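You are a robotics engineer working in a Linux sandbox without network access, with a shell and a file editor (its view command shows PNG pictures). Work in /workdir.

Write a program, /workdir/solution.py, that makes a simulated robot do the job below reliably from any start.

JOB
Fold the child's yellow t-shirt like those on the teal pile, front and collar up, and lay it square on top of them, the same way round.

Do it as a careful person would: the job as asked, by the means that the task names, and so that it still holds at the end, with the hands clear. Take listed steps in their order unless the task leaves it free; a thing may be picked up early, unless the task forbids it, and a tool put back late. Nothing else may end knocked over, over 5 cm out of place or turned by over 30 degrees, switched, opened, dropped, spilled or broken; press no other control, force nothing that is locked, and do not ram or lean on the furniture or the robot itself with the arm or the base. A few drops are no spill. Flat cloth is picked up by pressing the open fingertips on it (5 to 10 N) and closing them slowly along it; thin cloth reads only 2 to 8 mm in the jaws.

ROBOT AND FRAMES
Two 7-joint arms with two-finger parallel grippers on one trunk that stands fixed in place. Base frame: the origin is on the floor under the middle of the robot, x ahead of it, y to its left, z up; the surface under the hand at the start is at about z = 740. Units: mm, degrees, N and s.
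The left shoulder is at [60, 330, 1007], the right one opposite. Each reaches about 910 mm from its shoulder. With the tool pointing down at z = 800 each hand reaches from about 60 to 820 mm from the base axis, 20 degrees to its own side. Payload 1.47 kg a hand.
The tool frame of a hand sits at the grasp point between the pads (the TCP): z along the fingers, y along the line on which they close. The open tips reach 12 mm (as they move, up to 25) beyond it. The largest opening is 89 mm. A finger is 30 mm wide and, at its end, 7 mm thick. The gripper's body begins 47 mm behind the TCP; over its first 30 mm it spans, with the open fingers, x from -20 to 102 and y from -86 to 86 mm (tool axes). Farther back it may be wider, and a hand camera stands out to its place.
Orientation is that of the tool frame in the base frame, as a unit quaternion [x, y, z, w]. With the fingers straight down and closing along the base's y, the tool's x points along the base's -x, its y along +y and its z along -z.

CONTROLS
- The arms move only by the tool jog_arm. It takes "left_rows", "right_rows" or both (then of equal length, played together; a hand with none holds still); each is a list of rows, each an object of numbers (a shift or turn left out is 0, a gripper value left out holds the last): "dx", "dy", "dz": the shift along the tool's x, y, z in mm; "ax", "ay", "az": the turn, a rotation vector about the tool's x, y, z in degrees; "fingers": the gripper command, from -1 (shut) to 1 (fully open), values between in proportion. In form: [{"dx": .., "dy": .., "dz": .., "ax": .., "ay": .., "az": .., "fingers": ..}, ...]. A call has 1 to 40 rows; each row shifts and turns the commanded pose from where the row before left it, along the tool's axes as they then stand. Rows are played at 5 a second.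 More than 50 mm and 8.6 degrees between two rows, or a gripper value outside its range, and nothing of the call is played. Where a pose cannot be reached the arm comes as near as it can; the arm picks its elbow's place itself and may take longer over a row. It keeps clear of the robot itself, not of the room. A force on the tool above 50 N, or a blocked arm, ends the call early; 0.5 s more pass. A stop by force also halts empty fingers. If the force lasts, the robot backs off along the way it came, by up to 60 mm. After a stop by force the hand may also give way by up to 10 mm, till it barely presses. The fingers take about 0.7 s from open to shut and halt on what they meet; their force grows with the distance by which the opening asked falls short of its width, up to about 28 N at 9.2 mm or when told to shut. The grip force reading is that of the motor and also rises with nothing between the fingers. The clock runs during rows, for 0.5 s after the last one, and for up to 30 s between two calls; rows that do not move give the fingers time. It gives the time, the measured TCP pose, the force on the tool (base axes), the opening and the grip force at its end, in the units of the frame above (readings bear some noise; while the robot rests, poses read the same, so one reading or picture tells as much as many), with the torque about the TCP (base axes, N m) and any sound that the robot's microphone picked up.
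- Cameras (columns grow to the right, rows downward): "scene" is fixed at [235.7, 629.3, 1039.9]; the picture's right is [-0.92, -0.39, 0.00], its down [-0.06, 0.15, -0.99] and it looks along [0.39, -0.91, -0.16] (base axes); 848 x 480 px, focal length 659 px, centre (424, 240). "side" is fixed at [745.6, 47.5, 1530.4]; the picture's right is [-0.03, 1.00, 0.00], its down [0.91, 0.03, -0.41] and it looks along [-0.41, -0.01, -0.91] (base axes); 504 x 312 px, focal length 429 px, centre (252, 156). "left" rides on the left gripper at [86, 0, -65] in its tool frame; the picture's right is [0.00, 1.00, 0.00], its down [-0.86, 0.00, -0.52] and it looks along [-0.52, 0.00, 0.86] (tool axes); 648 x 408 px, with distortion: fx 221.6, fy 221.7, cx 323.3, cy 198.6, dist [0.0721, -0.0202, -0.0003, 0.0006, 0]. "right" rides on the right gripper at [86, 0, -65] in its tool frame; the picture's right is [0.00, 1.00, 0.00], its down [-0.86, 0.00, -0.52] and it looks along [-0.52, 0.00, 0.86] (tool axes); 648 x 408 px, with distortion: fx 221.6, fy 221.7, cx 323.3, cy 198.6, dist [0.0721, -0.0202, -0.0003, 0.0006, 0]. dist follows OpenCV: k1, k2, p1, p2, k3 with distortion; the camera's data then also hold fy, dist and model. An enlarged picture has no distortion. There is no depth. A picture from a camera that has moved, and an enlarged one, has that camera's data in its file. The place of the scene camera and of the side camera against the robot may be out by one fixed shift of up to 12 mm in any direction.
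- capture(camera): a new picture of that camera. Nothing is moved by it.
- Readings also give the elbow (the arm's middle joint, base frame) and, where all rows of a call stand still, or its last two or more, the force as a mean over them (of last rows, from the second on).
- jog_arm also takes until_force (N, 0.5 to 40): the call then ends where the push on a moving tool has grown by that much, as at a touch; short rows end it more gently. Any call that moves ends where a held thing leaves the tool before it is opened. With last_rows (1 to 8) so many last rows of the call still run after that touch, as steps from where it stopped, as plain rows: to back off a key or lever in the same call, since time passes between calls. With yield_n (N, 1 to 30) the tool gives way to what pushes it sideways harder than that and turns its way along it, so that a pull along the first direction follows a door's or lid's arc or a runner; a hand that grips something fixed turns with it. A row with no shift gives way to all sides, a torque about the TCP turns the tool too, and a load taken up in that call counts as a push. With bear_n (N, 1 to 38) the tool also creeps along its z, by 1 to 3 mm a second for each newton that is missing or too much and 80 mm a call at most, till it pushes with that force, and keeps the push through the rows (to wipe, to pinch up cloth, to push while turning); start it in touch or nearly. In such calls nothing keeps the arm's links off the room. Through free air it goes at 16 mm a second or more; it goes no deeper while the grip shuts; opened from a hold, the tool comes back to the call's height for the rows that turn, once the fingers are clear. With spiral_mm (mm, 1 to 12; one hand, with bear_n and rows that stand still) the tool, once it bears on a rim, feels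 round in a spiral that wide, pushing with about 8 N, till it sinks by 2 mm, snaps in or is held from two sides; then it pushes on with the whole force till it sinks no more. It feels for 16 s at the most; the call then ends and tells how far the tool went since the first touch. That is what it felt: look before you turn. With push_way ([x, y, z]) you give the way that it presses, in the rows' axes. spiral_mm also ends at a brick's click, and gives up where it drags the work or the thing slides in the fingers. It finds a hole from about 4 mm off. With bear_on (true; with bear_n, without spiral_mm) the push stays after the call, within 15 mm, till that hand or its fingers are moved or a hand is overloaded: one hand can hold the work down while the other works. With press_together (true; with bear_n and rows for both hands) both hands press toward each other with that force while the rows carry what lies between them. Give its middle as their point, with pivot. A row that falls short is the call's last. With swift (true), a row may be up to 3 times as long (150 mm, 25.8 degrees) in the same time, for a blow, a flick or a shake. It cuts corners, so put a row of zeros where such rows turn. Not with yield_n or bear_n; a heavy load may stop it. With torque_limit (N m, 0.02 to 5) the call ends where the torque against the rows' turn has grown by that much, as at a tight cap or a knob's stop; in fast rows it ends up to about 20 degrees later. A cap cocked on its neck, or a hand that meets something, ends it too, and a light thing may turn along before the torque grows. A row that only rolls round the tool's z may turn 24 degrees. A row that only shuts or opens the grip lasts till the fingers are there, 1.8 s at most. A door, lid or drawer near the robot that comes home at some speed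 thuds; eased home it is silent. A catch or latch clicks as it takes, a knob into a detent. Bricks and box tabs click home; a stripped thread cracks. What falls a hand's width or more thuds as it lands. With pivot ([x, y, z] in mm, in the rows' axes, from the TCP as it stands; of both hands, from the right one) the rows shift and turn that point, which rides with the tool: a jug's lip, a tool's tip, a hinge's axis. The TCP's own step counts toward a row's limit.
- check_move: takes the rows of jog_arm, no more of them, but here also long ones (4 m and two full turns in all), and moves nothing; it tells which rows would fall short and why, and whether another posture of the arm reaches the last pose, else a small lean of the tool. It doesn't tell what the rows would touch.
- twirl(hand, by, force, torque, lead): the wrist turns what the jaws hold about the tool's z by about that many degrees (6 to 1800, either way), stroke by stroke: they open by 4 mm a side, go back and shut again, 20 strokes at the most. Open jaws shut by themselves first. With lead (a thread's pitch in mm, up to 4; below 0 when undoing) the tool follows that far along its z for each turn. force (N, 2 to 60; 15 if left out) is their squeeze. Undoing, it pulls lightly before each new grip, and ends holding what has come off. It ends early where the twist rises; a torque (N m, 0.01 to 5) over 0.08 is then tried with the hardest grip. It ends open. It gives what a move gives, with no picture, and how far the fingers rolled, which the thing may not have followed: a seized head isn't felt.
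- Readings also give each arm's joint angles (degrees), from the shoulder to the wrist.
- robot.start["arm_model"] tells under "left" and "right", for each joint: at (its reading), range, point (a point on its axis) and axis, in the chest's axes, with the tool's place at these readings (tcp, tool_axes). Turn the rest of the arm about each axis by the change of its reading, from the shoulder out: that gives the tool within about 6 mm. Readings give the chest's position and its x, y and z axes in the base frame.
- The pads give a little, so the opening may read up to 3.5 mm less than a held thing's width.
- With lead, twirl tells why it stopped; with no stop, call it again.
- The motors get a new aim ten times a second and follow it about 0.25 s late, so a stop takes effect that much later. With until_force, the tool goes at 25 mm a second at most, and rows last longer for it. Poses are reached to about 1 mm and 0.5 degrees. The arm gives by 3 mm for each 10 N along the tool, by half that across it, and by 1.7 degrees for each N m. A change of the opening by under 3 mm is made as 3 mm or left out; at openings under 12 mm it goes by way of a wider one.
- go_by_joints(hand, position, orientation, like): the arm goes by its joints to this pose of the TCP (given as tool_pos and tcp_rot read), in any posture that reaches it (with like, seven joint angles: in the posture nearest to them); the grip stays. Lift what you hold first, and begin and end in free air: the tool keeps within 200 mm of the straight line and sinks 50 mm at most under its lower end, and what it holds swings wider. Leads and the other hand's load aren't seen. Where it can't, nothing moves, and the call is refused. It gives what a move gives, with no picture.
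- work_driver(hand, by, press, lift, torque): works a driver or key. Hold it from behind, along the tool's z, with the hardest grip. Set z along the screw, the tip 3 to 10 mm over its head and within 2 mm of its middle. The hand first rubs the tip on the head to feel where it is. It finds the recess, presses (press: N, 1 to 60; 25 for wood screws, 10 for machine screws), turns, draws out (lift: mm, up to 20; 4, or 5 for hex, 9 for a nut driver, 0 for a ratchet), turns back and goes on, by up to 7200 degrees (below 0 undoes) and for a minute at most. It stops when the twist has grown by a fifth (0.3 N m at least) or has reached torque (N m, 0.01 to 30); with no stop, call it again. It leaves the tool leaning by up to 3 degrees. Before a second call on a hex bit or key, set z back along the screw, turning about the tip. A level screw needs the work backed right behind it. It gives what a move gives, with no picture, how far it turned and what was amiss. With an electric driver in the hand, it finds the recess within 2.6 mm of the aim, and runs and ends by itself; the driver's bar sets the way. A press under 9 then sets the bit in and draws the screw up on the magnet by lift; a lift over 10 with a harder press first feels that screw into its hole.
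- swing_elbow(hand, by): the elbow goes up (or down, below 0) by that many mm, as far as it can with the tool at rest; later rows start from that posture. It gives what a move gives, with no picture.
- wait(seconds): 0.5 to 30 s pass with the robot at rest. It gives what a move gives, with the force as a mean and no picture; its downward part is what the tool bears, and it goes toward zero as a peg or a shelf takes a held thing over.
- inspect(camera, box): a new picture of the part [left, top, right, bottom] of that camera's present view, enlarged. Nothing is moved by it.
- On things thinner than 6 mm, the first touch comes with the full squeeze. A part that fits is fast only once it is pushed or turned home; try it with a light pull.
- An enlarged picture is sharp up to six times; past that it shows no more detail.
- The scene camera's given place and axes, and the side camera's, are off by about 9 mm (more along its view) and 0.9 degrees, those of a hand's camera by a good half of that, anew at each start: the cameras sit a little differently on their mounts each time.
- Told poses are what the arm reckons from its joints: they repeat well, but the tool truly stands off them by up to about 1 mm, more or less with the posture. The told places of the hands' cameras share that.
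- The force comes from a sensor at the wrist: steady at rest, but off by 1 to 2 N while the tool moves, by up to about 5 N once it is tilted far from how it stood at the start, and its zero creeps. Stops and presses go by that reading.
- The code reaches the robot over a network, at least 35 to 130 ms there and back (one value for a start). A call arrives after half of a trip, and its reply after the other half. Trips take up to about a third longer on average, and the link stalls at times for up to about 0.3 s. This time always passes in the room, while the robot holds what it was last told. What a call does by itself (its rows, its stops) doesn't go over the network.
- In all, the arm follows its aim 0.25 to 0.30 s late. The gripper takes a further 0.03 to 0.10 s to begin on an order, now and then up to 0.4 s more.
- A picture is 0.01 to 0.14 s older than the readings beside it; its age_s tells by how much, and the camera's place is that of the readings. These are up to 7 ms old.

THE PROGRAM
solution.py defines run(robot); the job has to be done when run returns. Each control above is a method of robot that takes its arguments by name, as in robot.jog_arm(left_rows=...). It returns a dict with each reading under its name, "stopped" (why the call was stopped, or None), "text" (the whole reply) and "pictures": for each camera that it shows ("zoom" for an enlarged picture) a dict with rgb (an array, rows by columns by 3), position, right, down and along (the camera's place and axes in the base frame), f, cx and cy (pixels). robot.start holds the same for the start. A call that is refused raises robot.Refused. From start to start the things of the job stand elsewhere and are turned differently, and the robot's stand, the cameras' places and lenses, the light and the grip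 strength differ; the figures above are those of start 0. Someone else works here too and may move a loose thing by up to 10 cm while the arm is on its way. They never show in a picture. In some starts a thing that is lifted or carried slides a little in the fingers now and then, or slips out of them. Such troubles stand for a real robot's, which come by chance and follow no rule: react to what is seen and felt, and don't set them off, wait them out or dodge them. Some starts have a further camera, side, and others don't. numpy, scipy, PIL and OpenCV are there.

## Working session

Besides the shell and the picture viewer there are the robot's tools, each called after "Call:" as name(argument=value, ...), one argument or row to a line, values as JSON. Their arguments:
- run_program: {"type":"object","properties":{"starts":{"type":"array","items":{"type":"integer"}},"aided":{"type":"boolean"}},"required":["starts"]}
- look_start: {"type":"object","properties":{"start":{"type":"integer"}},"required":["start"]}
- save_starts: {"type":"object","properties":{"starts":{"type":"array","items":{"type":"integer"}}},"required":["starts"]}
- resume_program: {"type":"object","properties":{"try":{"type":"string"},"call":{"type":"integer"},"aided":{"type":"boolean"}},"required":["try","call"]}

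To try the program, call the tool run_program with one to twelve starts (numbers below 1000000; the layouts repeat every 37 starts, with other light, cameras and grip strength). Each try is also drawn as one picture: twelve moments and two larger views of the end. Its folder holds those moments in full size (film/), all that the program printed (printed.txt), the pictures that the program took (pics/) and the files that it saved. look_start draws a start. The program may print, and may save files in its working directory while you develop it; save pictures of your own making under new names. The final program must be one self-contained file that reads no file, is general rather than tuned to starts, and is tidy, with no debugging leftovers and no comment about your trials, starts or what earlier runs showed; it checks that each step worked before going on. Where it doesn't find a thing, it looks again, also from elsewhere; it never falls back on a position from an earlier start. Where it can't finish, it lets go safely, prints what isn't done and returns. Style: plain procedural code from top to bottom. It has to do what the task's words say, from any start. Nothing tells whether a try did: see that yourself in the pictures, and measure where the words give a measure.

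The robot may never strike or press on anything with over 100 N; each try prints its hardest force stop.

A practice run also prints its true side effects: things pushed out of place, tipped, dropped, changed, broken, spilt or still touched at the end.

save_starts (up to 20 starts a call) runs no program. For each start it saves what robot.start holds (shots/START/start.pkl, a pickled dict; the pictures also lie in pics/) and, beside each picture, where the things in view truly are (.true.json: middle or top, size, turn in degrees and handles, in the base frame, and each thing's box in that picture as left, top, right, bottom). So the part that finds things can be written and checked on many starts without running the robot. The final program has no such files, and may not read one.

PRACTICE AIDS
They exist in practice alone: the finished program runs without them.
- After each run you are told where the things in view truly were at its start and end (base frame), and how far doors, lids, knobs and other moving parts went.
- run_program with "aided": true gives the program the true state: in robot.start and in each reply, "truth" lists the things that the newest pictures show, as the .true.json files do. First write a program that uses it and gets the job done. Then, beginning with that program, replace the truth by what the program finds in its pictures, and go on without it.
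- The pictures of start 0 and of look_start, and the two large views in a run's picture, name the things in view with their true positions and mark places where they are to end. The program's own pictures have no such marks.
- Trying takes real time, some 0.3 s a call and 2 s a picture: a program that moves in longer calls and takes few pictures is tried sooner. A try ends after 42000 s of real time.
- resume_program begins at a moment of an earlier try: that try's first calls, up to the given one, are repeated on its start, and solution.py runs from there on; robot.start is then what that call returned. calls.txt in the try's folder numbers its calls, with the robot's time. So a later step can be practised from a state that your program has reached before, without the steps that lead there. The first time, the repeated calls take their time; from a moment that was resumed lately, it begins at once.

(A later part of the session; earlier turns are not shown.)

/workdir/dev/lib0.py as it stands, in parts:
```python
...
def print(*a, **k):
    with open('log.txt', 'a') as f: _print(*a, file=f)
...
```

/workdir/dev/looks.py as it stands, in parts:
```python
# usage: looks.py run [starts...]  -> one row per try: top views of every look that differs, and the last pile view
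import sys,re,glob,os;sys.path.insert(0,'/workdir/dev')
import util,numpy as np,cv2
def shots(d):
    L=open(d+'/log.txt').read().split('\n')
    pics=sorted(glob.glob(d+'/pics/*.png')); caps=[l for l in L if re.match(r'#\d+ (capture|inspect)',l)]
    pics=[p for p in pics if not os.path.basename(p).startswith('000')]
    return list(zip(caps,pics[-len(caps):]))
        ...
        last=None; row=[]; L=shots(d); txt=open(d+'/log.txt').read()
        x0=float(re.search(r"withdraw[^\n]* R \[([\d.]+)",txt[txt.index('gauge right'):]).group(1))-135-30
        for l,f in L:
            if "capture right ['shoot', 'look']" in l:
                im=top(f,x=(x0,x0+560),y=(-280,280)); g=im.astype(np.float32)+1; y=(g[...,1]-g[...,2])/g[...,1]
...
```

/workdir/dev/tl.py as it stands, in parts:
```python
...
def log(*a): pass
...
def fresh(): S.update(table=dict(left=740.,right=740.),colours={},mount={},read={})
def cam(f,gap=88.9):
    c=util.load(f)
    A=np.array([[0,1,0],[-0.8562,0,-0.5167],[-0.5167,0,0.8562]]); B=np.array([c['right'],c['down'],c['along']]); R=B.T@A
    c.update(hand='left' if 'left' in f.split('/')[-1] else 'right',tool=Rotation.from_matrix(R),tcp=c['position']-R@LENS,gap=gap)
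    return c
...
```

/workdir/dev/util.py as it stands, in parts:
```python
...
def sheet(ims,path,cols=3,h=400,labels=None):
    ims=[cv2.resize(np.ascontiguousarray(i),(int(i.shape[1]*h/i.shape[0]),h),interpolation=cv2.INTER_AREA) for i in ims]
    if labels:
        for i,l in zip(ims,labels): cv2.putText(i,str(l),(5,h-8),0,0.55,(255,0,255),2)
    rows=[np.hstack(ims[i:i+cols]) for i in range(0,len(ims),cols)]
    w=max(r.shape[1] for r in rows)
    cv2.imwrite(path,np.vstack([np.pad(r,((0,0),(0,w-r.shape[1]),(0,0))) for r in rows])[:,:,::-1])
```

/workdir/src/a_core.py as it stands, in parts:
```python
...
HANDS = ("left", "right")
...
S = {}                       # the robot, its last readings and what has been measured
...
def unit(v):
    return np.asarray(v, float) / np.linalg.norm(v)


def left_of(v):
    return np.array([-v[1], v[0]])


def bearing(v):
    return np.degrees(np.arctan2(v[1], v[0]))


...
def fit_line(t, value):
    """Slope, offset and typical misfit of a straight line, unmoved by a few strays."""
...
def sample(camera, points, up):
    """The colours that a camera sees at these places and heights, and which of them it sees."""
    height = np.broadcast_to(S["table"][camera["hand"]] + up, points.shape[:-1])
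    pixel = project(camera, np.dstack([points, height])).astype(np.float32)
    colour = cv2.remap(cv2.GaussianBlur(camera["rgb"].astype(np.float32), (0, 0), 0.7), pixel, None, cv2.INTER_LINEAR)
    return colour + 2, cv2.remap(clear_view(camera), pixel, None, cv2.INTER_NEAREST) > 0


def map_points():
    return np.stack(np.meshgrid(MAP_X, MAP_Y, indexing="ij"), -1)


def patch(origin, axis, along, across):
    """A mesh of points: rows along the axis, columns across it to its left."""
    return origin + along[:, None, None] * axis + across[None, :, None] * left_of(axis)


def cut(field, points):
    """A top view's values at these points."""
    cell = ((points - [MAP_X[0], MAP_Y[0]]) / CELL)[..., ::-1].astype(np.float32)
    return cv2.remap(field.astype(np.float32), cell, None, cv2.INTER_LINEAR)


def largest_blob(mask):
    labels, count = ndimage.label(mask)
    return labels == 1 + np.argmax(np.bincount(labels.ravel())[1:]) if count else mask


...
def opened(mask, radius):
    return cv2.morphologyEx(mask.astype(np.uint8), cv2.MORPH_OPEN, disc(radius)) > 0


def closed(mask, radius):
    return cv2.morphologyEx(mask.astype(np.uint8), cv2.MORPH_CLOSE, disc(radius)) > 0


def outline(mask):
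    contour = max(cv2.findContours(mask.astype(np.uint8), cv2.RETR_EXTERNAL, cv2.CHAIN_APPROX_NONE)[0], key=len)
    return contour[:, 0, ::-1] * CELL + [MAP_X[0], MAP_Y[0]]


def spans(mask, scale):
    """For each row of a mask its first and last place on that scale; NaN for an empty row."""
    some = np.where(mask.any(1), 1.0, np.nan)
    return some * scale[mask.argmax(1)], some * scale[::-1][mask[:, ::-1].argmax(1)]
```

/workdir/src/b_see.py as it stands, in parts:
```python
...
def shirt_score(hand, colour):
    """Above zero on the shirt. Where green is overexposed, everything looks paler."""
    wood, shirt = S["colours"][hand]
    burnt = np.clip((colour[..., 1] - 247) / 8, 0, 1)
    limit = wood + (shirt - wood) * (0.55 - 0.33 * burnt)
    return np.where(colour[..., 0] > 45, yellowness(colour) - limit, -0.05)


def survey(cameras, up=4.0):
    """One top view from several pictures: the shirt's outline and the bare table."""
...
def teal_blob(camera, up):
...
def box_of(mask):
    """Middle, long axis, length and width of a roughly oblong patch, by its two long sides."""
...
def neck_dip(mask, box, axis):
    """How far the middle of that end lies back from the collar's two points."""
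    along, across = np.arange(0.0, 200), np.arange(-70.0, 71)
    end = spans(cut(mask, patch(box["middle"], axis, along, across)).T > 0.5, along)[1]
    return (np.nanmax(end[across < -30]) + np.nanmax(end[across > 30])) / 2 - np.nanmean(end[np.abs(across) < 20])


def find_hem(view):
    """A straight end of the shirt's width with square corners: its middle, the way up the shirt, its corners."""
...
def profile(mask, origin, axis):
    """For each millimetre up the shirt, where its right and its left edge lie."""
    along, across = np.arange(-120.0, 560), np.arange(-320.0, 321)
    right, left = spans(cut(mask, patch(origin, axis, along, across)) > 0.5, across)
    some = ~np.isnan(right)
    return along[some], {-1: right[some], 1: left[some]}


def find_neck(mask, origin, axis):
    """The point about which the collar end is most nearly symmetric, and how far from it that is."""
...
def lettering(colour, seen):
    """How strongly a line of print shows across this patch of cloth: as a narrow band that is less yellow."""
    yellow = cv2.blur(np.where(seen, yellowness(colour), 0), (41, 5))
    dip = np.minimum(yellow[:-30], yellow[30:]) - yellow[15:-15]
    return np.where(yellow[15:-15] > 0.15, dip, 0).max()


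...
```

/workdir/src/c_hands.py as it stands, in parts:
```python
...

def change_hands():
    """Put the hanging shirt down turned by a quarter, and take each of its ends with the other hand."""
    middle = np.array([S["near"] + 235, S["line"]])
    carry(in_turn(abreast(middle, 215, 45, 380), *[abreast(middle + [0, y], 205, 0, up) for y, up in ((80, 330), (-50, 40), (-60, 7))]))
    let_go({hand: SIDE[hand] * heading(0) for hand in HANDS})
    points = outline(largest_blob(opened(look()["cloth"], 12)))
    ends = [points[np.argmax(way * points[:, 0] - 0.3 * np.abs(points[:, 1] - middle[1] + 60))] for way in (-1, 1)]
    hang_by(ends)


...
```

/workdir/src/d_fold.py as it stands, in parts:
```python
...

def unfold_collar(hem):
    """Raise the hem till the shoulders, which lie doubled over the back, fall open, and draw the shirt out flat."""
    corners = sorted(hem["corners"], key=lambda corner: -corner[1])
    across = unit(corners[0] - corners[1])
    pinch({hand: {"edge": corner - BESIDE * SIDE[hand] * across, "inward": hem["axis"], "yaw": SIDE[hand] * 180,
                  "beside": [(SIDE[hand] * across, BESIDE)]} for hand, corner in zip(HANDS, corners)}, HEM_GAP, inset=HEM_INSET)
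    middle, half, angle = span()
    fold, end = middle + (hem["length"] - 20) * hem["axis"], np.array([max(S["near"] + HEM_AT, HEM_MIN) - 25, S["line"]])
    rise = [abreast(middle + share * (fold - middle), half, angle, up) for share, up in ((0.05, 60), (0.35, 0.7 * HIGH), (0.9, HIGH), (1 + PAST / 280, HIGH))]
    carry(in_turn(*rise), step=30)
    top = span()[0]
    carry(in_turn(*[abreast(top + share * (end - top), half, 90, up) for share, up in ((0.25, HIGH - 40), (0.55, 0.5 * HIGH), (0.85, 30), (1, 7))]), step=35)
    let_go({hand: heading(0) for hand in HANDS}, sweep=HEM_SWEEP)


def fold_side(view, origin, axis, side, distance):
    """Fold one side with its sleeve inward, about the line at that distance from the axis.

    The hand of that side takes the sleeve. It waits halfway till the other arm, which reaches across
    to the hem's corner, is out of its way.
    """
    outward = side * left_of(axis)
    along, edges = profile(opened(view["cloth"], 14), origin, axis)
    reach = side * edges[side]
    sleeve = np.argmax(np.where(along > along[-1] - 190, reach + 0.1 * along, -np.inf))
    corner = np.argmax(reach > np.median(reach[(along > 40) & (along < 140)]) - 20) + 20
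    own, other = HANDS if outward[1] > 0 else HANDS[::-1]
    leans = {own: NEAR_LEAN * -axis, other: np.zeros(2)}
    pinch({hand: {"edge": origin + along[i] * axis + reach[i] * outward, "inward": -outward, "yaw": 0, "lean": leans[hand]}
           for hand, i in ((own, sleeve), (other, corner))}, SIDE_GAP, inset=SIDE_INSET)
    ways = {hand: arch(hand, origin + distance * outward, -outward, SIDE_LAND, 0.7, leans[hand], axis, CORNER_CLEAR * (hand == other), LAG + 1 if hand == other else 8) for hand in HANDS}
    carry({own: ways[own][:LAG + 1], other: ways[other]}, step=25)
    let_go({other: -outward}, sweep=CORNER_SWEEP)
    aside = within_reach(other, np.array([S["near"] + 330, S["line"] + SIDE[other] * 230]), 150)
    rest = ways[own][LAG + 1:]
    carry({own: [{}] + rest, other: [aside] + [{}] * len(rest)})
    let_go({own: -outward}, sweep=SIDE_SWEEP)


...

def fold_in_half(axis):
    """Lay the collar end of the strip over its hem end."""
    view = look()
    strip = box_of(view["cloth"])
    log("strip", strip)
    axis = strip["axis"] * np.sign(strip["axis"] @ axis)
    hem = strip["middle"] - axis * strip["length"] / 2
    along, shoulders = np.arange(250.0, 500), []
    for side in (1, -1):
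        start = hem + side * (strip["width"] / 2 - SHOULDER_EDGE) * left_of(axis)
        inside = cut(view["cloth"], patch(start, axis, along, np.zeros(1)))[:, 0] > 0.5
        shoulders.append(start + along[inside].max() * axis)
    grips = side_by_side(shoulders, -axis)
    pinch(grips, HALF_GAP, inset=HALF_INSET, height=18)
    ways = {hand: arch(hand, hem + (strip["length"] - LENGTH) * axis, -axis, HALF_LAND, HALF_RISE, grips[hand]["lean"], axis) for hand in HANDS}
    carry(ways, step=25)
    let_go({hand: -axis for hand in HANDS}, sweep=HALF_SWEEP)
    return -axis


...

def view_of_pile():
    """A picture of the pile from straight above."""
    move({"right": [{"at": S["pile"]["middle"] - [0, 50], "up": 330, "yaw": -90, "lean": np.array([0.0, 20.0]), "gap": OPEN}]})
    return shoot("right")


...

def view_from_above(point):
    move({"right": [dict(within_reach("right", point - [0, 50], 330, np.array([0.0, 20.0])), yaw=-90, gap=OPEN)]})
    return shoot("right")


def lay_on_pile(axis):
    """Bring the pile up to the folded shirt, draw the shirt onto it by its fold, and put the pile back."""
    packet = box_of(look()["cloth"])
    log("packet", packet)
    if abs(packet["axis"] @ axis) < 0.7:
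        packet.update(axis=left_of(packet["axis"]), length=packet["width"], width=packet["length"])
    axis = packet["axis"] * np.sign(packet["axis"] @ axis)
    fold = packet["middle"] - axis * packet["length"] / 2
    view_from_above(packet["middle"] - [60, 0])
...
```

```bash
cd /workdir && cat dev/tl.py && cat > dev/ds.py <<'E'
# views(run_dir) -> [(last step, call no, view, truth)] rebuilt from the logged pictures
import sys,re,glob,os,pickle;sys.path.insert(0,'/workdir/dev')
from tl import *
import looks
STEPS=('spread','change_hands','unfold_collar','fold_side','fold_in_half','lay_on_pile')
def setup(txt):
    fresh()
    for h in HANDS:
        m=re.findall(r'gauge '+h+r' \w+ \w+ \[\[([^\]]*)\], \[([^\]]*)\]\] (\S+)',txt)[-1]
        S['mount'][h]=(np.array(m[0].split(),float),np.array(m[1].split(),float)); S['table'][h]=float(m[2])
    S['near']=float(re.search(r"withdraw[^\n]* R \[([\d.]+)",txt[txt.index('gauge right'):]).group(1))-135
def views(d):
    txt=open(d+'/log.txt').read(); setup(txt); F={l.split()[0]:f for l,f in looks.shots(d)}
    out=[]; step=None; k=0; L=txt.split('\n')
    for i,l in enumerate(L):
        if 'let_go' in l:
            s=[x for x in STEPS if f"'{x}'" in l]; s=s[0] if s else 'setback'
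            step=s
        if "capture right ['shoot', 'look']" in l:
            cams=[cam(F[L[i-1].split()[0]]),cam(F[l.split()[0]])]
            v=survey(cams)
            if step and v:
                if step=='fold_side': k+=1
                elif step in('spread','unfold_collar'): k=0
                t=eval('['+re.sub(r'\] ','], ',re.sub(r' \S+ \S+$','',L[i+1].split('TRUE ')[1]))+']') if 'TRUE' in L[i+1] else None
                out.append((step+(str(k) if step=='fold_side' else ''),l.split()[0],v,t))
            step=None
    return out
def load(runs):
    out=[]
    for r in runs:
        for d in sorted(glob.glob(f'/workdir/runs/{r}_start*'),key=lambda d:int(d.split('start')[1])):
            p='/workdir/cache/'+d.split('/')[-1]+'.pkl'
            if not os.path.exists(p):
                V=views(d); pickle.dump((V,{k:S[k] for k in('table','mount','colours','near')}),open(p,'wb'))
            yield (d.split('/')[-1].replace('_start','/'),)+pickle.load(open(p,'rb'))
E
mkdir -p cache; python - <<'E'
import sys;sys.path.insert(0,'/workdir/dev')
from ds import *
for n,V,st in load(['012','013','014']): print(n,[v[0] for v in V])
E
```

```text
import sys;sys.path.insert(0,'/workdir/dev')
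import util,glob,numpy as np,cv2,re
from scipy.spatial.transform import Rotation
src="".join(open("/workdir/src/"+f).read() for f in ("a_core.py","b_see.py"))
def log(*a): pass
exec(src)
def fresh(): S.update(table=dict(left=740.,right=740.),colours={},mount={},read={})
def cam(f,gap=88.9):
    c=util.load(f)
    A=np.array([[0,1,0],[-0.8562,0,-0.5167],[-0.5167,0,0.8562]]); B=np.array([c['right'],c['down'],c['along']]); R=B.T@A
    c.update(hand='left' if 'left' in f.split('/')[-1] else 'right',tool=Rotation.from_matrix(R),tcp=c['position']-R@LENS,gap=gap)
    return c
def draw(view,extra=None,k=0,x=(130,900),y=(-330,450),scale=1):
    col=np.zeros(view['views'][0][0].shape,np.float32)
    for c,s in view['views'][::-1]: col[s]=c[s]
    im=col.clip(0,255).astype(np.uint8)
    im[view['letters']]=(255,0,255); im[view['motif']]=(0,255,255)
    im=cv2.resize(im,None,fx=scale,fy=scale,interpolation=cv2.INTER_CUBIC)
    def px(p): return tuple((((np.array(p)-[MAP_X[0],MAP_Y[0]])/CELL+0.5)*scale)[::-1].astype(int).tolist())
    for p in view['outline']: im[px(p)[::-1]]=(0,0,255)
    for p in extra or []: cv2.circle(im,px(p),3,(255,0,0),-1)
    a,b=px((x[0],y[0])),px((x[1],y[1]))
    return im[a[1]:b[1],a[0]:b[0]][::-1,::-1]
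012/0 ['spread', 'unfold_collar', 'setback', 'setback']
012/1 ['spread', 'unfold_collar', 'setback']
012/2 ['spread', 'unfold_collar', 'setback', 'setback']
012/3 ['spread', 'unfold_collar', 'setback']
012/7 ['spread', 'unfold_collar', 'setback', 'setback']
012/9 ['spread', 'unfold_collar', 'setback']
012/13 ['spread', 'unfold_collar', 'setback', 'setback']
012/20 ['spread', 'unfold_collar', 'setback', 'setback']
012/21 ['spread', 'unfold_collar', 'setback', 'setback']
012/23 ['spread', 'unfold_collar', 'setback', 'setback']
012/25 ['spread', 'unfold_collar', 'setback', 'setback']
012/30 ['spread', 'unfold_collar', 'unfold_collar']
013/0 ['spread', 'unfold_collar', 'fold_side1', 'fold_side2', 'fold_in_half']
013/1 ['spread', 'unfold_collar', 'fold_side1', 'fold_side2', 'fold_in_half']
013/2 ['spread', 'unfold_collar']
013/3 ['spread', 'unfold_collar', 'fold_side1', 'fold_side2', 'fold_in_half']
013/7 ['spread', 'unfold_collar', 'fold_side1', 'fold_side2', 'fold_in_half']
013/9 ['spread', 'unfold_collar', 'fold_side1', 'setback']
013/13 ['spread', 'unfold_collar', 'fold_side1', 'fold_side2', 'fold_in_half']
013/20 ['spread', 'unfold_collar', 'fold_side1', 'fold_side2', 'fold_in_half']
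013/21 ['spread', 'unfold_collar', 'fold_side1', 'fold_side2', 'fold_in_half']
013/23 ['spread', 'unfold_collar', 'fold_side1', 'fold_side2', 'fold_in_half']
013/25 ['spread', 'unfold_collar', 'fold_side1', 'fold_side2', 'fold_in_half']
013/30 ['spread', 'unfold_collar', 'fold_side1', 'fold_side2', 'fold_in_half']
014/0 ['spread', 'unfold_collar', 'fold_side1', 'fold_side2', 'fold_in_half']
014/1 ['spread', 'unfold_collar', 'fold_side1', 'fold_side2', 'fold_in_half']
014/2 ['spread', 'unfold_collar', 'fold_side1', 'fold_side2', 'fold_in_half']
014/3 ['setback', 'unfold_collar', 'fold_side1', 'fold_side2', 'fold_in_half']
014/7 ['spread', 'unfold_collar', 'fold_side1', 'fold_side2', 'fold_in_half']
014/9 ['spread', 'unfold_collar', 'fold_side1', 'fold_side2', 'fold_in_half']
014/13 ['spread', 'unfold_collar', 'fold_side1', 'fold_side2', 'fold_in_half']
014/20 ['spread', 'unfold_collar', 'fold_side1', 'fold_side2', 'fold_in_half']
014/21 ['spread', 'unfold_collar', 'fold_side1', 'fold_side2', 'setback']
014/23 ['spread', 'unfold_collar', 'fold_side1', 'fold_side2', 'fold_in_half']
014/25 ['spread', 'unfold_collar', 'fold_side1', 'fold_side2', 'fold_in_half']
014/30 ['spread', 'unfold_collar', 'fold_side1', 'fold_side2', 'fold_in_half']
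```

```bash
cd /workdir && cat > dev/sv.py <<'E'
# usage: sv.py run steps(comma) [starts] -> top views with the outline, one row per try
import sys;sys.path.insert(0,'/workdir/dev')
from ds import *
E=os.environ.get
def topview(v,near,x=(-20,520),y=(-270,270),res=1.0,up=6,k=1):
    P=np.stack(np.meshgrid(np.arange(near+x[1],near+x[0],-res),np.arange(y[1],y[0],-res),indexing='ij'),-1)
    im=sample(v['cameras'][k],P,up)[0].clip(0,255).astype(np.uint8)
    px=lambda p:(int((y[1]-p[1])/res),int((near+x[1]-p[0])/res))
    for p in v['outline'][::2]: cv2.circle(im,px(p),0,(0,0,255),-1)
    return im,px
if __name__=='__main__':
    run,steps=sys.argv[1],sys.argv[2].split(','); ims=[];labs=[]
    for n,V,st in load([run]):
        if sys.argv[3:] and n.split('/')[1] not in sys.argv[3:]: continue
        S.update(st)
        for s,c,v,t in V:
            if s in steps or steps==['all']:
                im,px=topview(v,st['near'],eval(E('X','(-20,520)')),eval(E('Y','(-270,270)')))
                if t:
                    for p in t[1]+[t[2]]: cv2.circle(im,px(p),3,(255,0,0),-1)
                ims.append(im);labs.append(n+' '+c)
    util.sheet(ims,'/workdir/view/a.png',int(E('N',4)),int(E('H',380)),labs)
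E
rm -f view/*.png; python dev/sv.py 014 unfold_collar
```

```text
(no output)
```

View /workdir/view/a.png

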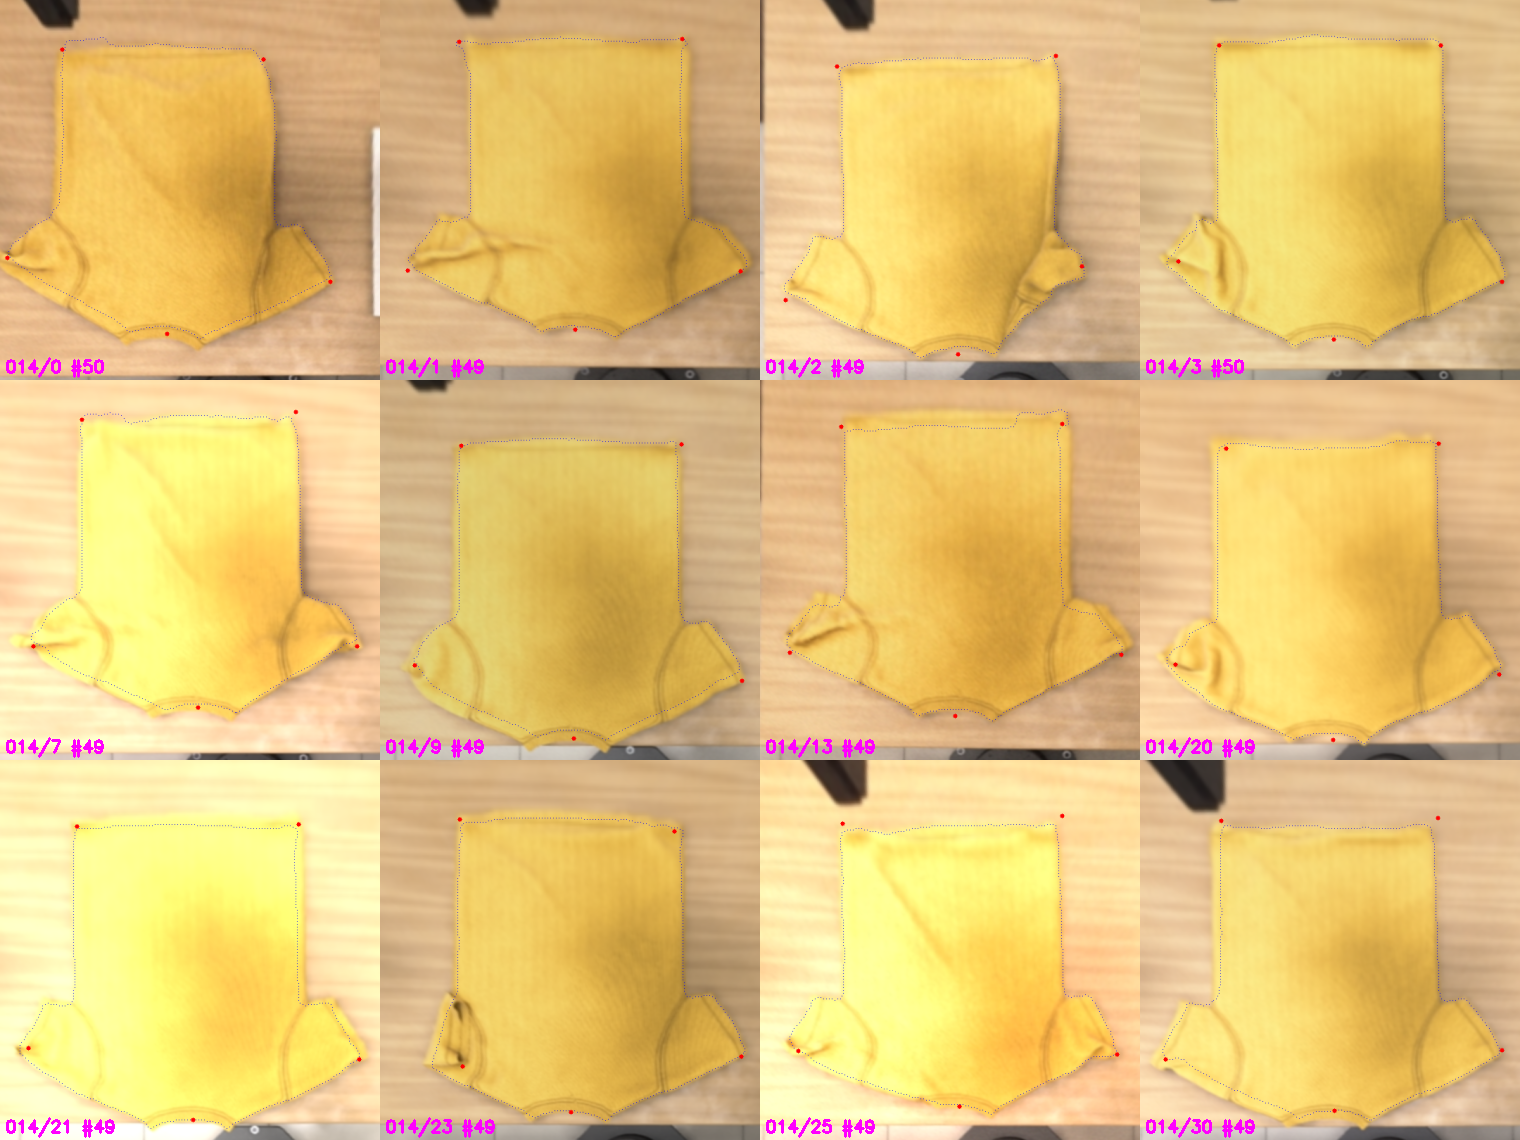

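```bash
cd /workdir && cat > dev/f1.py <<'E'
import sys;sys.path.insert(0,'/workdir/dev')
from ds import *
np.set_printoptions(precision=0,suppress=True,linewidth=200)
for n,V,st in load(sys.argv[1:]):
    S.update(st)
    for s,c,v,t in V:
        if s!='unfold_collar': continue
        hem=find_hem(v)
        if hem is None: print(n,'no hem'); continue
        along,edges=profile(v['cloth'],hem['middle'],hem['axis']); body=(along>30)&(along<230)
        slope,off,mis=fit_line(along[body],(edges[1]+edges[-1])[body]/2)
        o,a=hem['middle']+off*left_of(hem['axis']),unit(hem['axis']+slope*left_of(hem['axis']))
        neck,m=find_neck(v['cloth'],o,a)
        al,ac=np.arange(200.,560),np.arange(-120.,121)
        end=np.nan_to_num(spans(cut(v['cloth'],patch(o,a,al,ac)).T>.5,al)[1],nan=200)
        along,edges=profile(v['cloth'],o,a)
        print(n,'len %.0f w %.0f slope %.3f ang %.0f'%(hem['length'],hem['width'],slope,bearing(-a)),'neck %.0f m %.1f true %.0f'%((neck-o)@left_of(a),m,(np.array(t[2][:2])-o)@left_of(a)),'ends',end[[10,35,65,120,175,205,230]],'reach',edges[1].max(),edges[-1].min(),'wmin',(edges[1]-edges[-1])[(along>30)&(along<330)].min(),'front %.2f'%max(lettering(*sample(cm,patch(o,a,np.arange(165.,265),np.arange(-60.,61)),5.)) for cm in v['cameras']))
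E
python dev/f1.py 012 013 014
```

```text
012/0 len 399 w 308 slope -0.004 ang -2 neck 1 m 1.7 true 4 ends [366. 377. 388. 383. 399. 384. 373.] reach 238.0 -238.0 wmin 309.0 front 0.01
012/1 len 421 w 294 slope -0.025 ang -0 neck -6 m 3.2 true -12 ends [381. 391. 403. 401. 416. 401. 390.] reach 236.0 -243.0 wmin 295.0 front 0.01
012/2 len 389 w 298 slope 0.043 ang 2 neck -9 m 8.6 true 11 ends [355. 356. 356. 352. 386. 377. 369.] reach 208.0 -176.0 wmin 297.0 front 0.01
012/3 len 433 w 316 slope -0.023 ang -2 neck -1 m 1.2 true 4 ends [395. 407. 425. 418. 430. 410. 397.] reach 244.0 -233.0 wmin 317.0 front 0.00
012/7 len 413 w 311 slope 0.026 ang 2 neck 1 m 0.9 true 0 ends [378. 390. 409. 400. 411. 393. 381.] reach 209.0 -206.0 wmin 307.0 front 0.00
012/9 len 396 w 296 slope 0.000 ang 2 neck 3 m 2.8 true -0 ends [367. 376. 383. 373. 385. 373. 364.] reach 229.0 -229.0 wmin 299.0 front 0.01
012/13 no hem
012/20 len 363 w 316 slope -0.003 ang 4 neck -2 m 2.0 true 0 ends [323. 335. 346. 347. 356. 342. 331.] reach 194.0 -201.0 wmin 210.0 front 0.01
012/21 len 408 w 311 slope -0.004 ang -1 neck -30 m 7.0 true 0 ends [367. 369. 366. 372. 400. 392. 385.] reach 233.0 -226.0 wmin 311.0 front 0.00
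012/23 len 424 w 303 slope 0.011 ang 2 neck -9 m 2.3 true -4 ends [388. 401. 410. 410. 418. 399. 384.] reach 237.0 -242.0 wmin 305.0 front 0.01
012/25 len 415 w 309 slope 0.044 ang 2 neck 2 m 0.9 true 6 ends [381. 392. 408. 403. 415. 396. 385.] reach 240.0 -241.0 wmin 310.0 front 0.01
012/30 len 302 w 274 slope 0.001 ang -0 neck 0 m 0.9 true 5 ends [254. 267. 287. 286. 300. 284. 275.] reach 183.0 -180.0 wmin 3.0 front 0.01
012/30 no hem
013/0 len 411 w 301 slope 0.035 ang 0 neck -2 m 1.1 true -2 ends [373. 385. 405. 399. 409. 391. 379.] reach 233.0 -234.0 wmin 297.0 front 0.01
013/1 len 426 w 299 slope -0.014 ang -1 neck 1 m 0.9 true -4 ends [389. 403. 420. 413. 424. 403. 392.] reach 238.0 -237.0 wmin 297.0 front 0.01
013/2 len 417 w 261 slope 0.001 ang 1 neck -4 m 1.6 true -1 ends [380. 394. 412. 403. 410. 399. 387.] reach 237.0 -226.0 wmin 271.0 front 0.01
013/3 len 428 w 319 slope 0.009 ang -1 neck -7 m 2.3 true -1 ends [388. 399. 410. 408. 425. 408. 397.] reach 242.0 -241.0 wmin 317.0 front 0.00
013/7 len 413 w 308 slope 0.023 ang 1 neck 11 m 1.3 true 7 ends [377. 389. 402. 403. 411. 398. 383.] reach 240.0 -235.0 wmin 308.0 front 0.01
013/9 len 418 w 291 slope 0.061 ang 2 neck -9 m 1.4 true -2 ends [380. 398. 413. 404. 412. 401. 392.] reach 229.0 -233.0 wmin 289.0 front 0.01
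013/13 len 411 w 293 slope 0.019 ang 2 neck -2 m 1.6 true -2 ends [370. 382. 399. 395. 410. 393. 382.] reach 232.0 -239.0 wmin 295.0 front 0.01
013/20 len 416 w 308 slope -0.012 ang 1 neck -3 m 1.4 true 4 ends [381. 392. 409. 399. 409. 393. 381.] reach 241.0 -241.0 wmin 310.0 front 0.01
013/21 len 423 w 312 slope 0.003 ang -0 neck -3 m 1.1 true 1 ends [389. 400. 419. 410. 422. 403. 392.] reach 242.0 -187.0 wmin 311.0 front 0.01
013/23 len 418 w 311 slope 0.009 ang 2 neck -7 m 0.8 true -4 ends [396. 405. 418. 410. 414. 403. 392.] reach 241.0 -246.0 wmin 311.0 front 0.00
013/25 len 421 w 303 slope 0.015 ang 3 neck -4 m 0.9 true 1 ends [390. 401. 419. 408. 414. 398. 389.] reach 225.0 -245.0 wmin 307.0 front 0.01
013/30 len 412 w 298 slope 0.011 ang -1 neck 8 m 1.5 true 8 ends [379. 390. 403. 400. 411. 396. 384.] reach 237.0 -236.0 wmin 297.0 front 0.00
014/0 len 414 w 291 slope 0.044 ang -0 neck -2 m 1.3 true -0 ends [372. 386. 408. 399. 411. 397. 387.] reach 233.0 -226.0 wmin 289.0 front 0.01
014/1 len 422 w 303 slope -0.000 ang 1 neck 1 m 0.9 true -4 ends [381. 393. 411. 408. 421. 405. 395.] reach 241.0 -240.0 wmin 298.0 front 0.00
014/2 len 424 w 311 slope -0.032 ang -1 neck -35 m 2.5 true 15 ends [393. 403. 414. 412. 415. 393. 363.] reach 193.0 -233.0 wmin 301.0 front 0.01
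014/3 len 436 w 325 slope 0.002 ang 1 neck -5 m 1.3 true -0 ends [406. 416. 435. 422. 431. 411. 401.] reach 245.0 -236.0 wmin 323.0 front 0.00
014/7 len 420 w 306 slope 0.031 ang 1 neck 10 m 1.3 true 7 ends [384. 396. 409. 410. 421. 407. 390.] reach 234.0 -229.0 wmin 307.0 front 0.01
014/9 len 424 w 311 slope 0.027 ang 1 neck 0 m 0.8 true 4 ends [390. 400. 417. 412. 422. 407. 395.] reach 241.0 -222.0 wmin 309.0 front 0.01
014/13 len 420 w 307 slope -0.017 ang 1 neck 1 m 1.2 true 0 ends [376. 390. 408. 403. 418. 400. 388.] reach 239.0 -238.0 wmin 304.0 front 0.01
014/20 len 422 w 311 slope -0.000 ang 1 neck -5 m 2.0 true 2 ends [390. 400. 413. 408. 414. 395. 386.] reach 243.0 -232.0 wmin 311.0 front 0.01
014/21 len 431 w 314 slope 0.035 ang 1 neck 2 m 0.9 true 6 ends [399. 409. 429. 419. 431. 414. 403.] reach 244.0 -238.0 wmin 315.0 front 0.01
014/23 len 428 w 312 slope 0.027 ang 0 neck -3 m 0.8 true -0 ends [397. 407. 424. 416. 426. 408. 397.] reach 248.0 -197.0 wmin 315.0 front 0.01
014/25 len 411 w 307 slope -0.016 ang 2 neck -35 m 1.8 true 4 ends [367. 375. 384. 395. 405. 388. 376.] reach 229.0 -235.0 wmin 307.0 front 0.01
014/30 len 415 w 303 slope 0.029 ang 1 neck 4 m 1.0 true 4 ends [384. 393. 407. 402. 417. 400. 386.] reach 240.0 -239.0 wmin 304.0 front 0.01
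```

```bash
cd /workdir && rm -f view/*.png; X='(-10,510)' Y='(-150,130)' N=8 H=370 python dev/sv.py 014 fold_side2,fold_in_half
```

```text
(no output)
```

View /workdir/view/a.png

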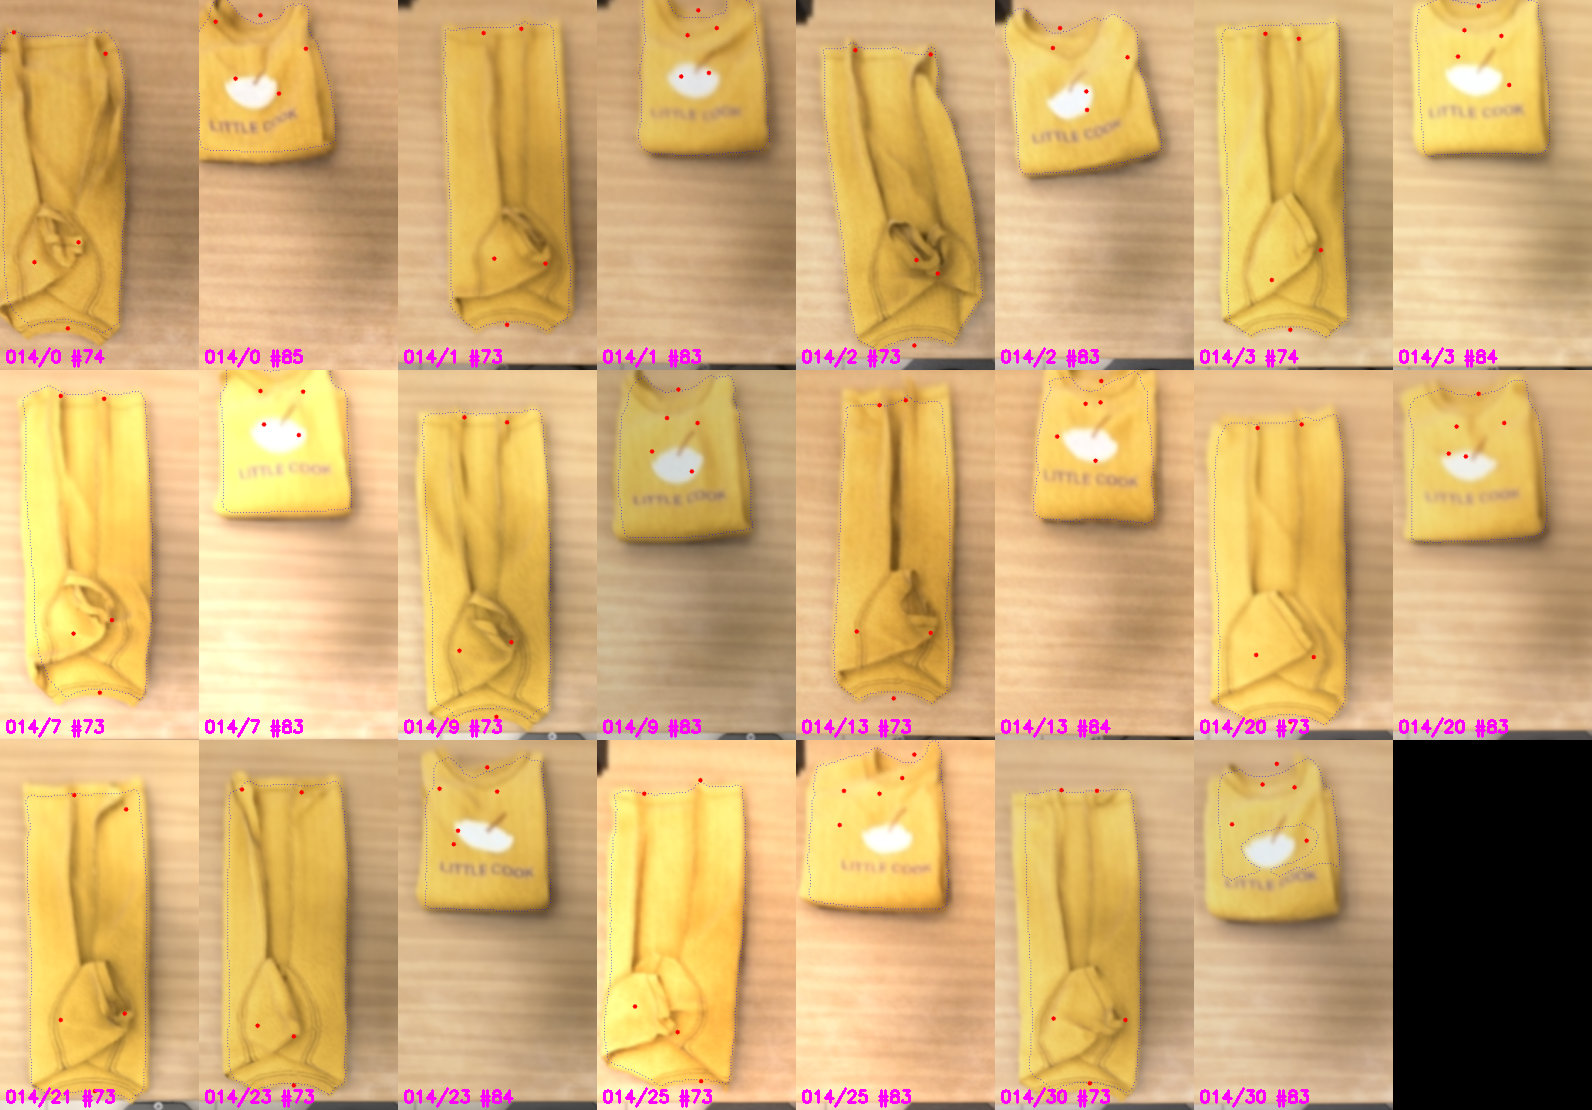

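```bash
cd /workdir && cat > dev/f2.py <<'E'
import sys;sys.path.insert(0,'/workdir/dev')
from ds import *
np.set_printoptions(precision=0,suppress=True,linewidth=200)
def yb(c,up):
    colour,seen=sample(c,map_points(),up)
    raw=(shirt_score(c['hand'],colour)>0)&seen
    return ndimage.binary_fill_holes(largest_blob(closed(opened(raw,3),12))),raw,colour
ims=[];labs=[]
for n,V,st in load(sys.argv[1:]):
    S.update(st); d='/workdir/runs/'+n.replace('/','_start'); L=looks.shots(d); txt=open(d+'/log.txt').read()
    A=[(l,f) for l,f in L if 'view_from_above' in l]; P=[(l,f) for l,f in L if 'view_of_pile' in l]
    if len(P)<3: continue
    pile=box_of(teal_blob(cam(P[1][1]),44)); pile['axis']*=np.sign(pile['axis'][0])
    print(n,re.findall(r'pile \{middle[^\n]*axis: (\[\S+)[^\n]*\} (.*)',txt))
    for (l,f),up in ((A[0],16),(P[2],66)):
        c=cam(f); m,raw,col=yb(c,up); b=box_of(m); a=b['axis']*np.sign(b['axis'][0])
        o=outline(m)-b['middle']; u,w=o@a,o@left_of(a)
        hole=opened(m&~raw,3); pts=map_points()[hole]-b['middle']
        t=txt[txt.index(l):].split('\n')[1]; neck=eval(re.findall(r'\]\] (\[[^\]]*\])',t)[0])
        print('   L %.0f W %.0f ang %.1f out %.0f fill %.2f print n %d off %.0f along %.0f neck %.0f %.0f dip %.0f'%(b['length'],b['width'],bearing(a),np.abs(w).max()-b['width']/2,m.sum()*4/b['length']/b['width'],len(pts),np.median(pts@left_of(a)),np.median(pts@a),(neck[:2]-b['middle'])@left_of(a),(neck[:2]-b['middle'])@a,neck_dip(m,b,a)), ('vs pile',b['middle']-pile['middle'],round(bearing(a)-bearing(pile['axis']),1),round(pile['length']),round(pile['width']),t.split()[-1]) if up>20 else '')
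        G=patch(b['middle'],np.array([1.,0]),np.arange(150.,-150,-1),np.arange(130.,-130,-1)); im=sample(c,G,up)[0].clip(0,255).astype(np.uint8)
        for p in outline(m)[::2]: cv2.circle(im,(int(130-(p[1]-b['middle'][1])),int(150-(p[0]-b['middle'][0]))),0,(0,0,255),-1)
        ims.append(im);labs.append(n)
util.sheet(ims,'/workdir/view/a.png',6,300,labs)
E
rm -f view/*.png; python dev/f2.py 014
```

```text
014/0 [('[1.000', '[-0.564, 10.3]'), ('[1.000', '[-0.397, 10.9]')]
   L 215 W 188 ang 8.5 out 8 fill 0.91 print n 930 off 5 along -30 neck -13 92 dip 11 
   L 206 W 184 ang 3.0 out 4 fill 0.97 print n 746 off 1 along -36 neck -10 93 dip 4 ('vs pile', array([3., 9.]), np.float64(2.1), 212, 173, '827.0')
014/1 [('[1.000', '[-0.462, 9.5]'), ('[1.000', '[-0.282, 9.0]')]
   L 216 W 175 ang 2.3 out 2 fill 0.94 print n 1040 off 8 along -31 neck -3 104 dip 17 
   L 206 W 175 ang -0.4 out 3 fill 0.96 print n 849 off 7 along -36 neck -2 104 dip 10 ('vs pile', array([3., 3.]), np.float64(-1.3), 211, 171, '828.0')
014/2 [('[0.999', '[0.013, 10.3]'), ('[1.000', '[10.0, -1.3]')]
   L 213 W 183 ang 8.9 out 7 fill 0.95 print n 972 off 11 along -32 neck 20 101 dip 13 
   L 211 W 197 ang -89.8 out 6 fill 0.93 print n 620 off -28 along -3 neck 102 -19 dip 0 ('vs pile', array([4., 7.]), np.float64(-90.5), 207, 169, '827.0')
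014/3 [('[0.999', '[10.9, -0.615]'), ('[1.000', '[-1.4, 11.5]')]
   L 225 W 177 ang 3.0 out 1 fill 0.96 print n 1110 off 2 along -33 neck 5 101 dip 13 
   L 212 W 175 ang 3.1 out 8 fill 0.97 print n 777 off 2 along -35 neck 6 96 dip 13 ('vs pile', array([10.,  2.]), np.float64(2.6), 214, 175, '826.0')
014/7 [('[1.000', '[-0.462, 10.9]'), ('[1.000', '[-0.500, 11.2]')]
   L 231 W 175 ang 1.8 out 6 fill 0.93 print n 1015 off -3 along -28 neck 12 97 dip 12 
   L 218 W 177 ang -1.1 out 2 fill 0.93 print n 791 off -6 along -30 neck 12 97 dip 9 ('vs pile', array([7., 1.]), np.float64(-1.7), 214, 175, '833.0')
014/9 [('[1.000', '[10.2, -0.949]'), ('[1.000', '[-0.500, 10.4]')]
   L 228 W 181 ang 2.7 out 4 fill 0.94 print n 1028 off -3 along -30 neck 5 95 dip 18 
   L 216 W 181 ang -2.2 out 2 fill 0.95 print n 746 off -1 along -33 neck 4 95 dip 12 ('vs pile', array([ 8., -5.]), np.float64(-3.0), 215, 177, '822.0')
014/13 [('[1.000', '[-1.3, 9.9]'), ('[1.000', '[-1.5, 10.5]')]
   L 219 W 161 ang -1.6 out 2 fill 0.96 print n 1145 off 4 along -37 neck 1 107 dip 10 
   L 211 W 163 ang -0.0 out 2 fill 0.96 print n 786 off -1 along -37 neck 0 107 dip 9 ('vs pile', array([5., 1.]), np.float64(-0.3), 213, 173, '833.0')
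014/20 [('[1.000', '[-1.5, 9.8]'), ('[1.000', '[10.2, -0.949]')]
   L 222 W 185 ang 1.9 out 2 fill 0.96 print n 1019 off 2 along -31 neck 8 100 dip 13 
   L 208 W 183 ang 1.1 out 4 fill 0.94 print n 820 off 2 along -28 neck 6 95 dip 12 ('vs pile', array([ 6., -9.]), np.float64(0.2), 210, 172, '821.0')
014/23 [('[1.000', '[11.0, -0.769]'), ('[1.000', '[-0.769, 10.6]')]
   L 221 W 175 ang 0.3 out 3 fill 0.94 print n 926 off -7 along -31 neck 7 97 dip 12 
   L 215 W 173 ang 1.2 out 1 fill 0.94 print n 731 off -7 along -29 neck -1 101 dip 12 ('vs pile', array([ 2., -3.]), np.float64(0.9), 215, 175, '834.0')
014/25 [('[1.000', '[-1.0, 9.9]'), ('[1.000', '[0.487, 10.2]')]
   L 221 W 187 ang -0.4 out 3 fill 0.96 print n 1005 off -19 along -30 neck -50 99 dip 0 
   L 209 W 183 ang 2.0 out 6 fill 0.97 print n 663 off -20 along -25 neck -49 99 dip -6 ('vs pile', array([4., 2.]), np.float64(1.5), 207, 169, '826.0')
014/30 [('[1.000', '[0.551, 9.8]'), ('[1.000', '[-1.3, 10.6]')]
   L 223 W 177 ang 3.5 out 2 fill 0.93 print n 989 off -1 along -32 neck -12 91 dip 16 
   L 212 W 174 ang 6.0 out 3 fill 0.95 print n 773 off -1 along -30 neck -17 93 dip 12 ('vs pile', array([ 2., 10.]), np.float64(5.2), 214, 175, '824.0')
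```

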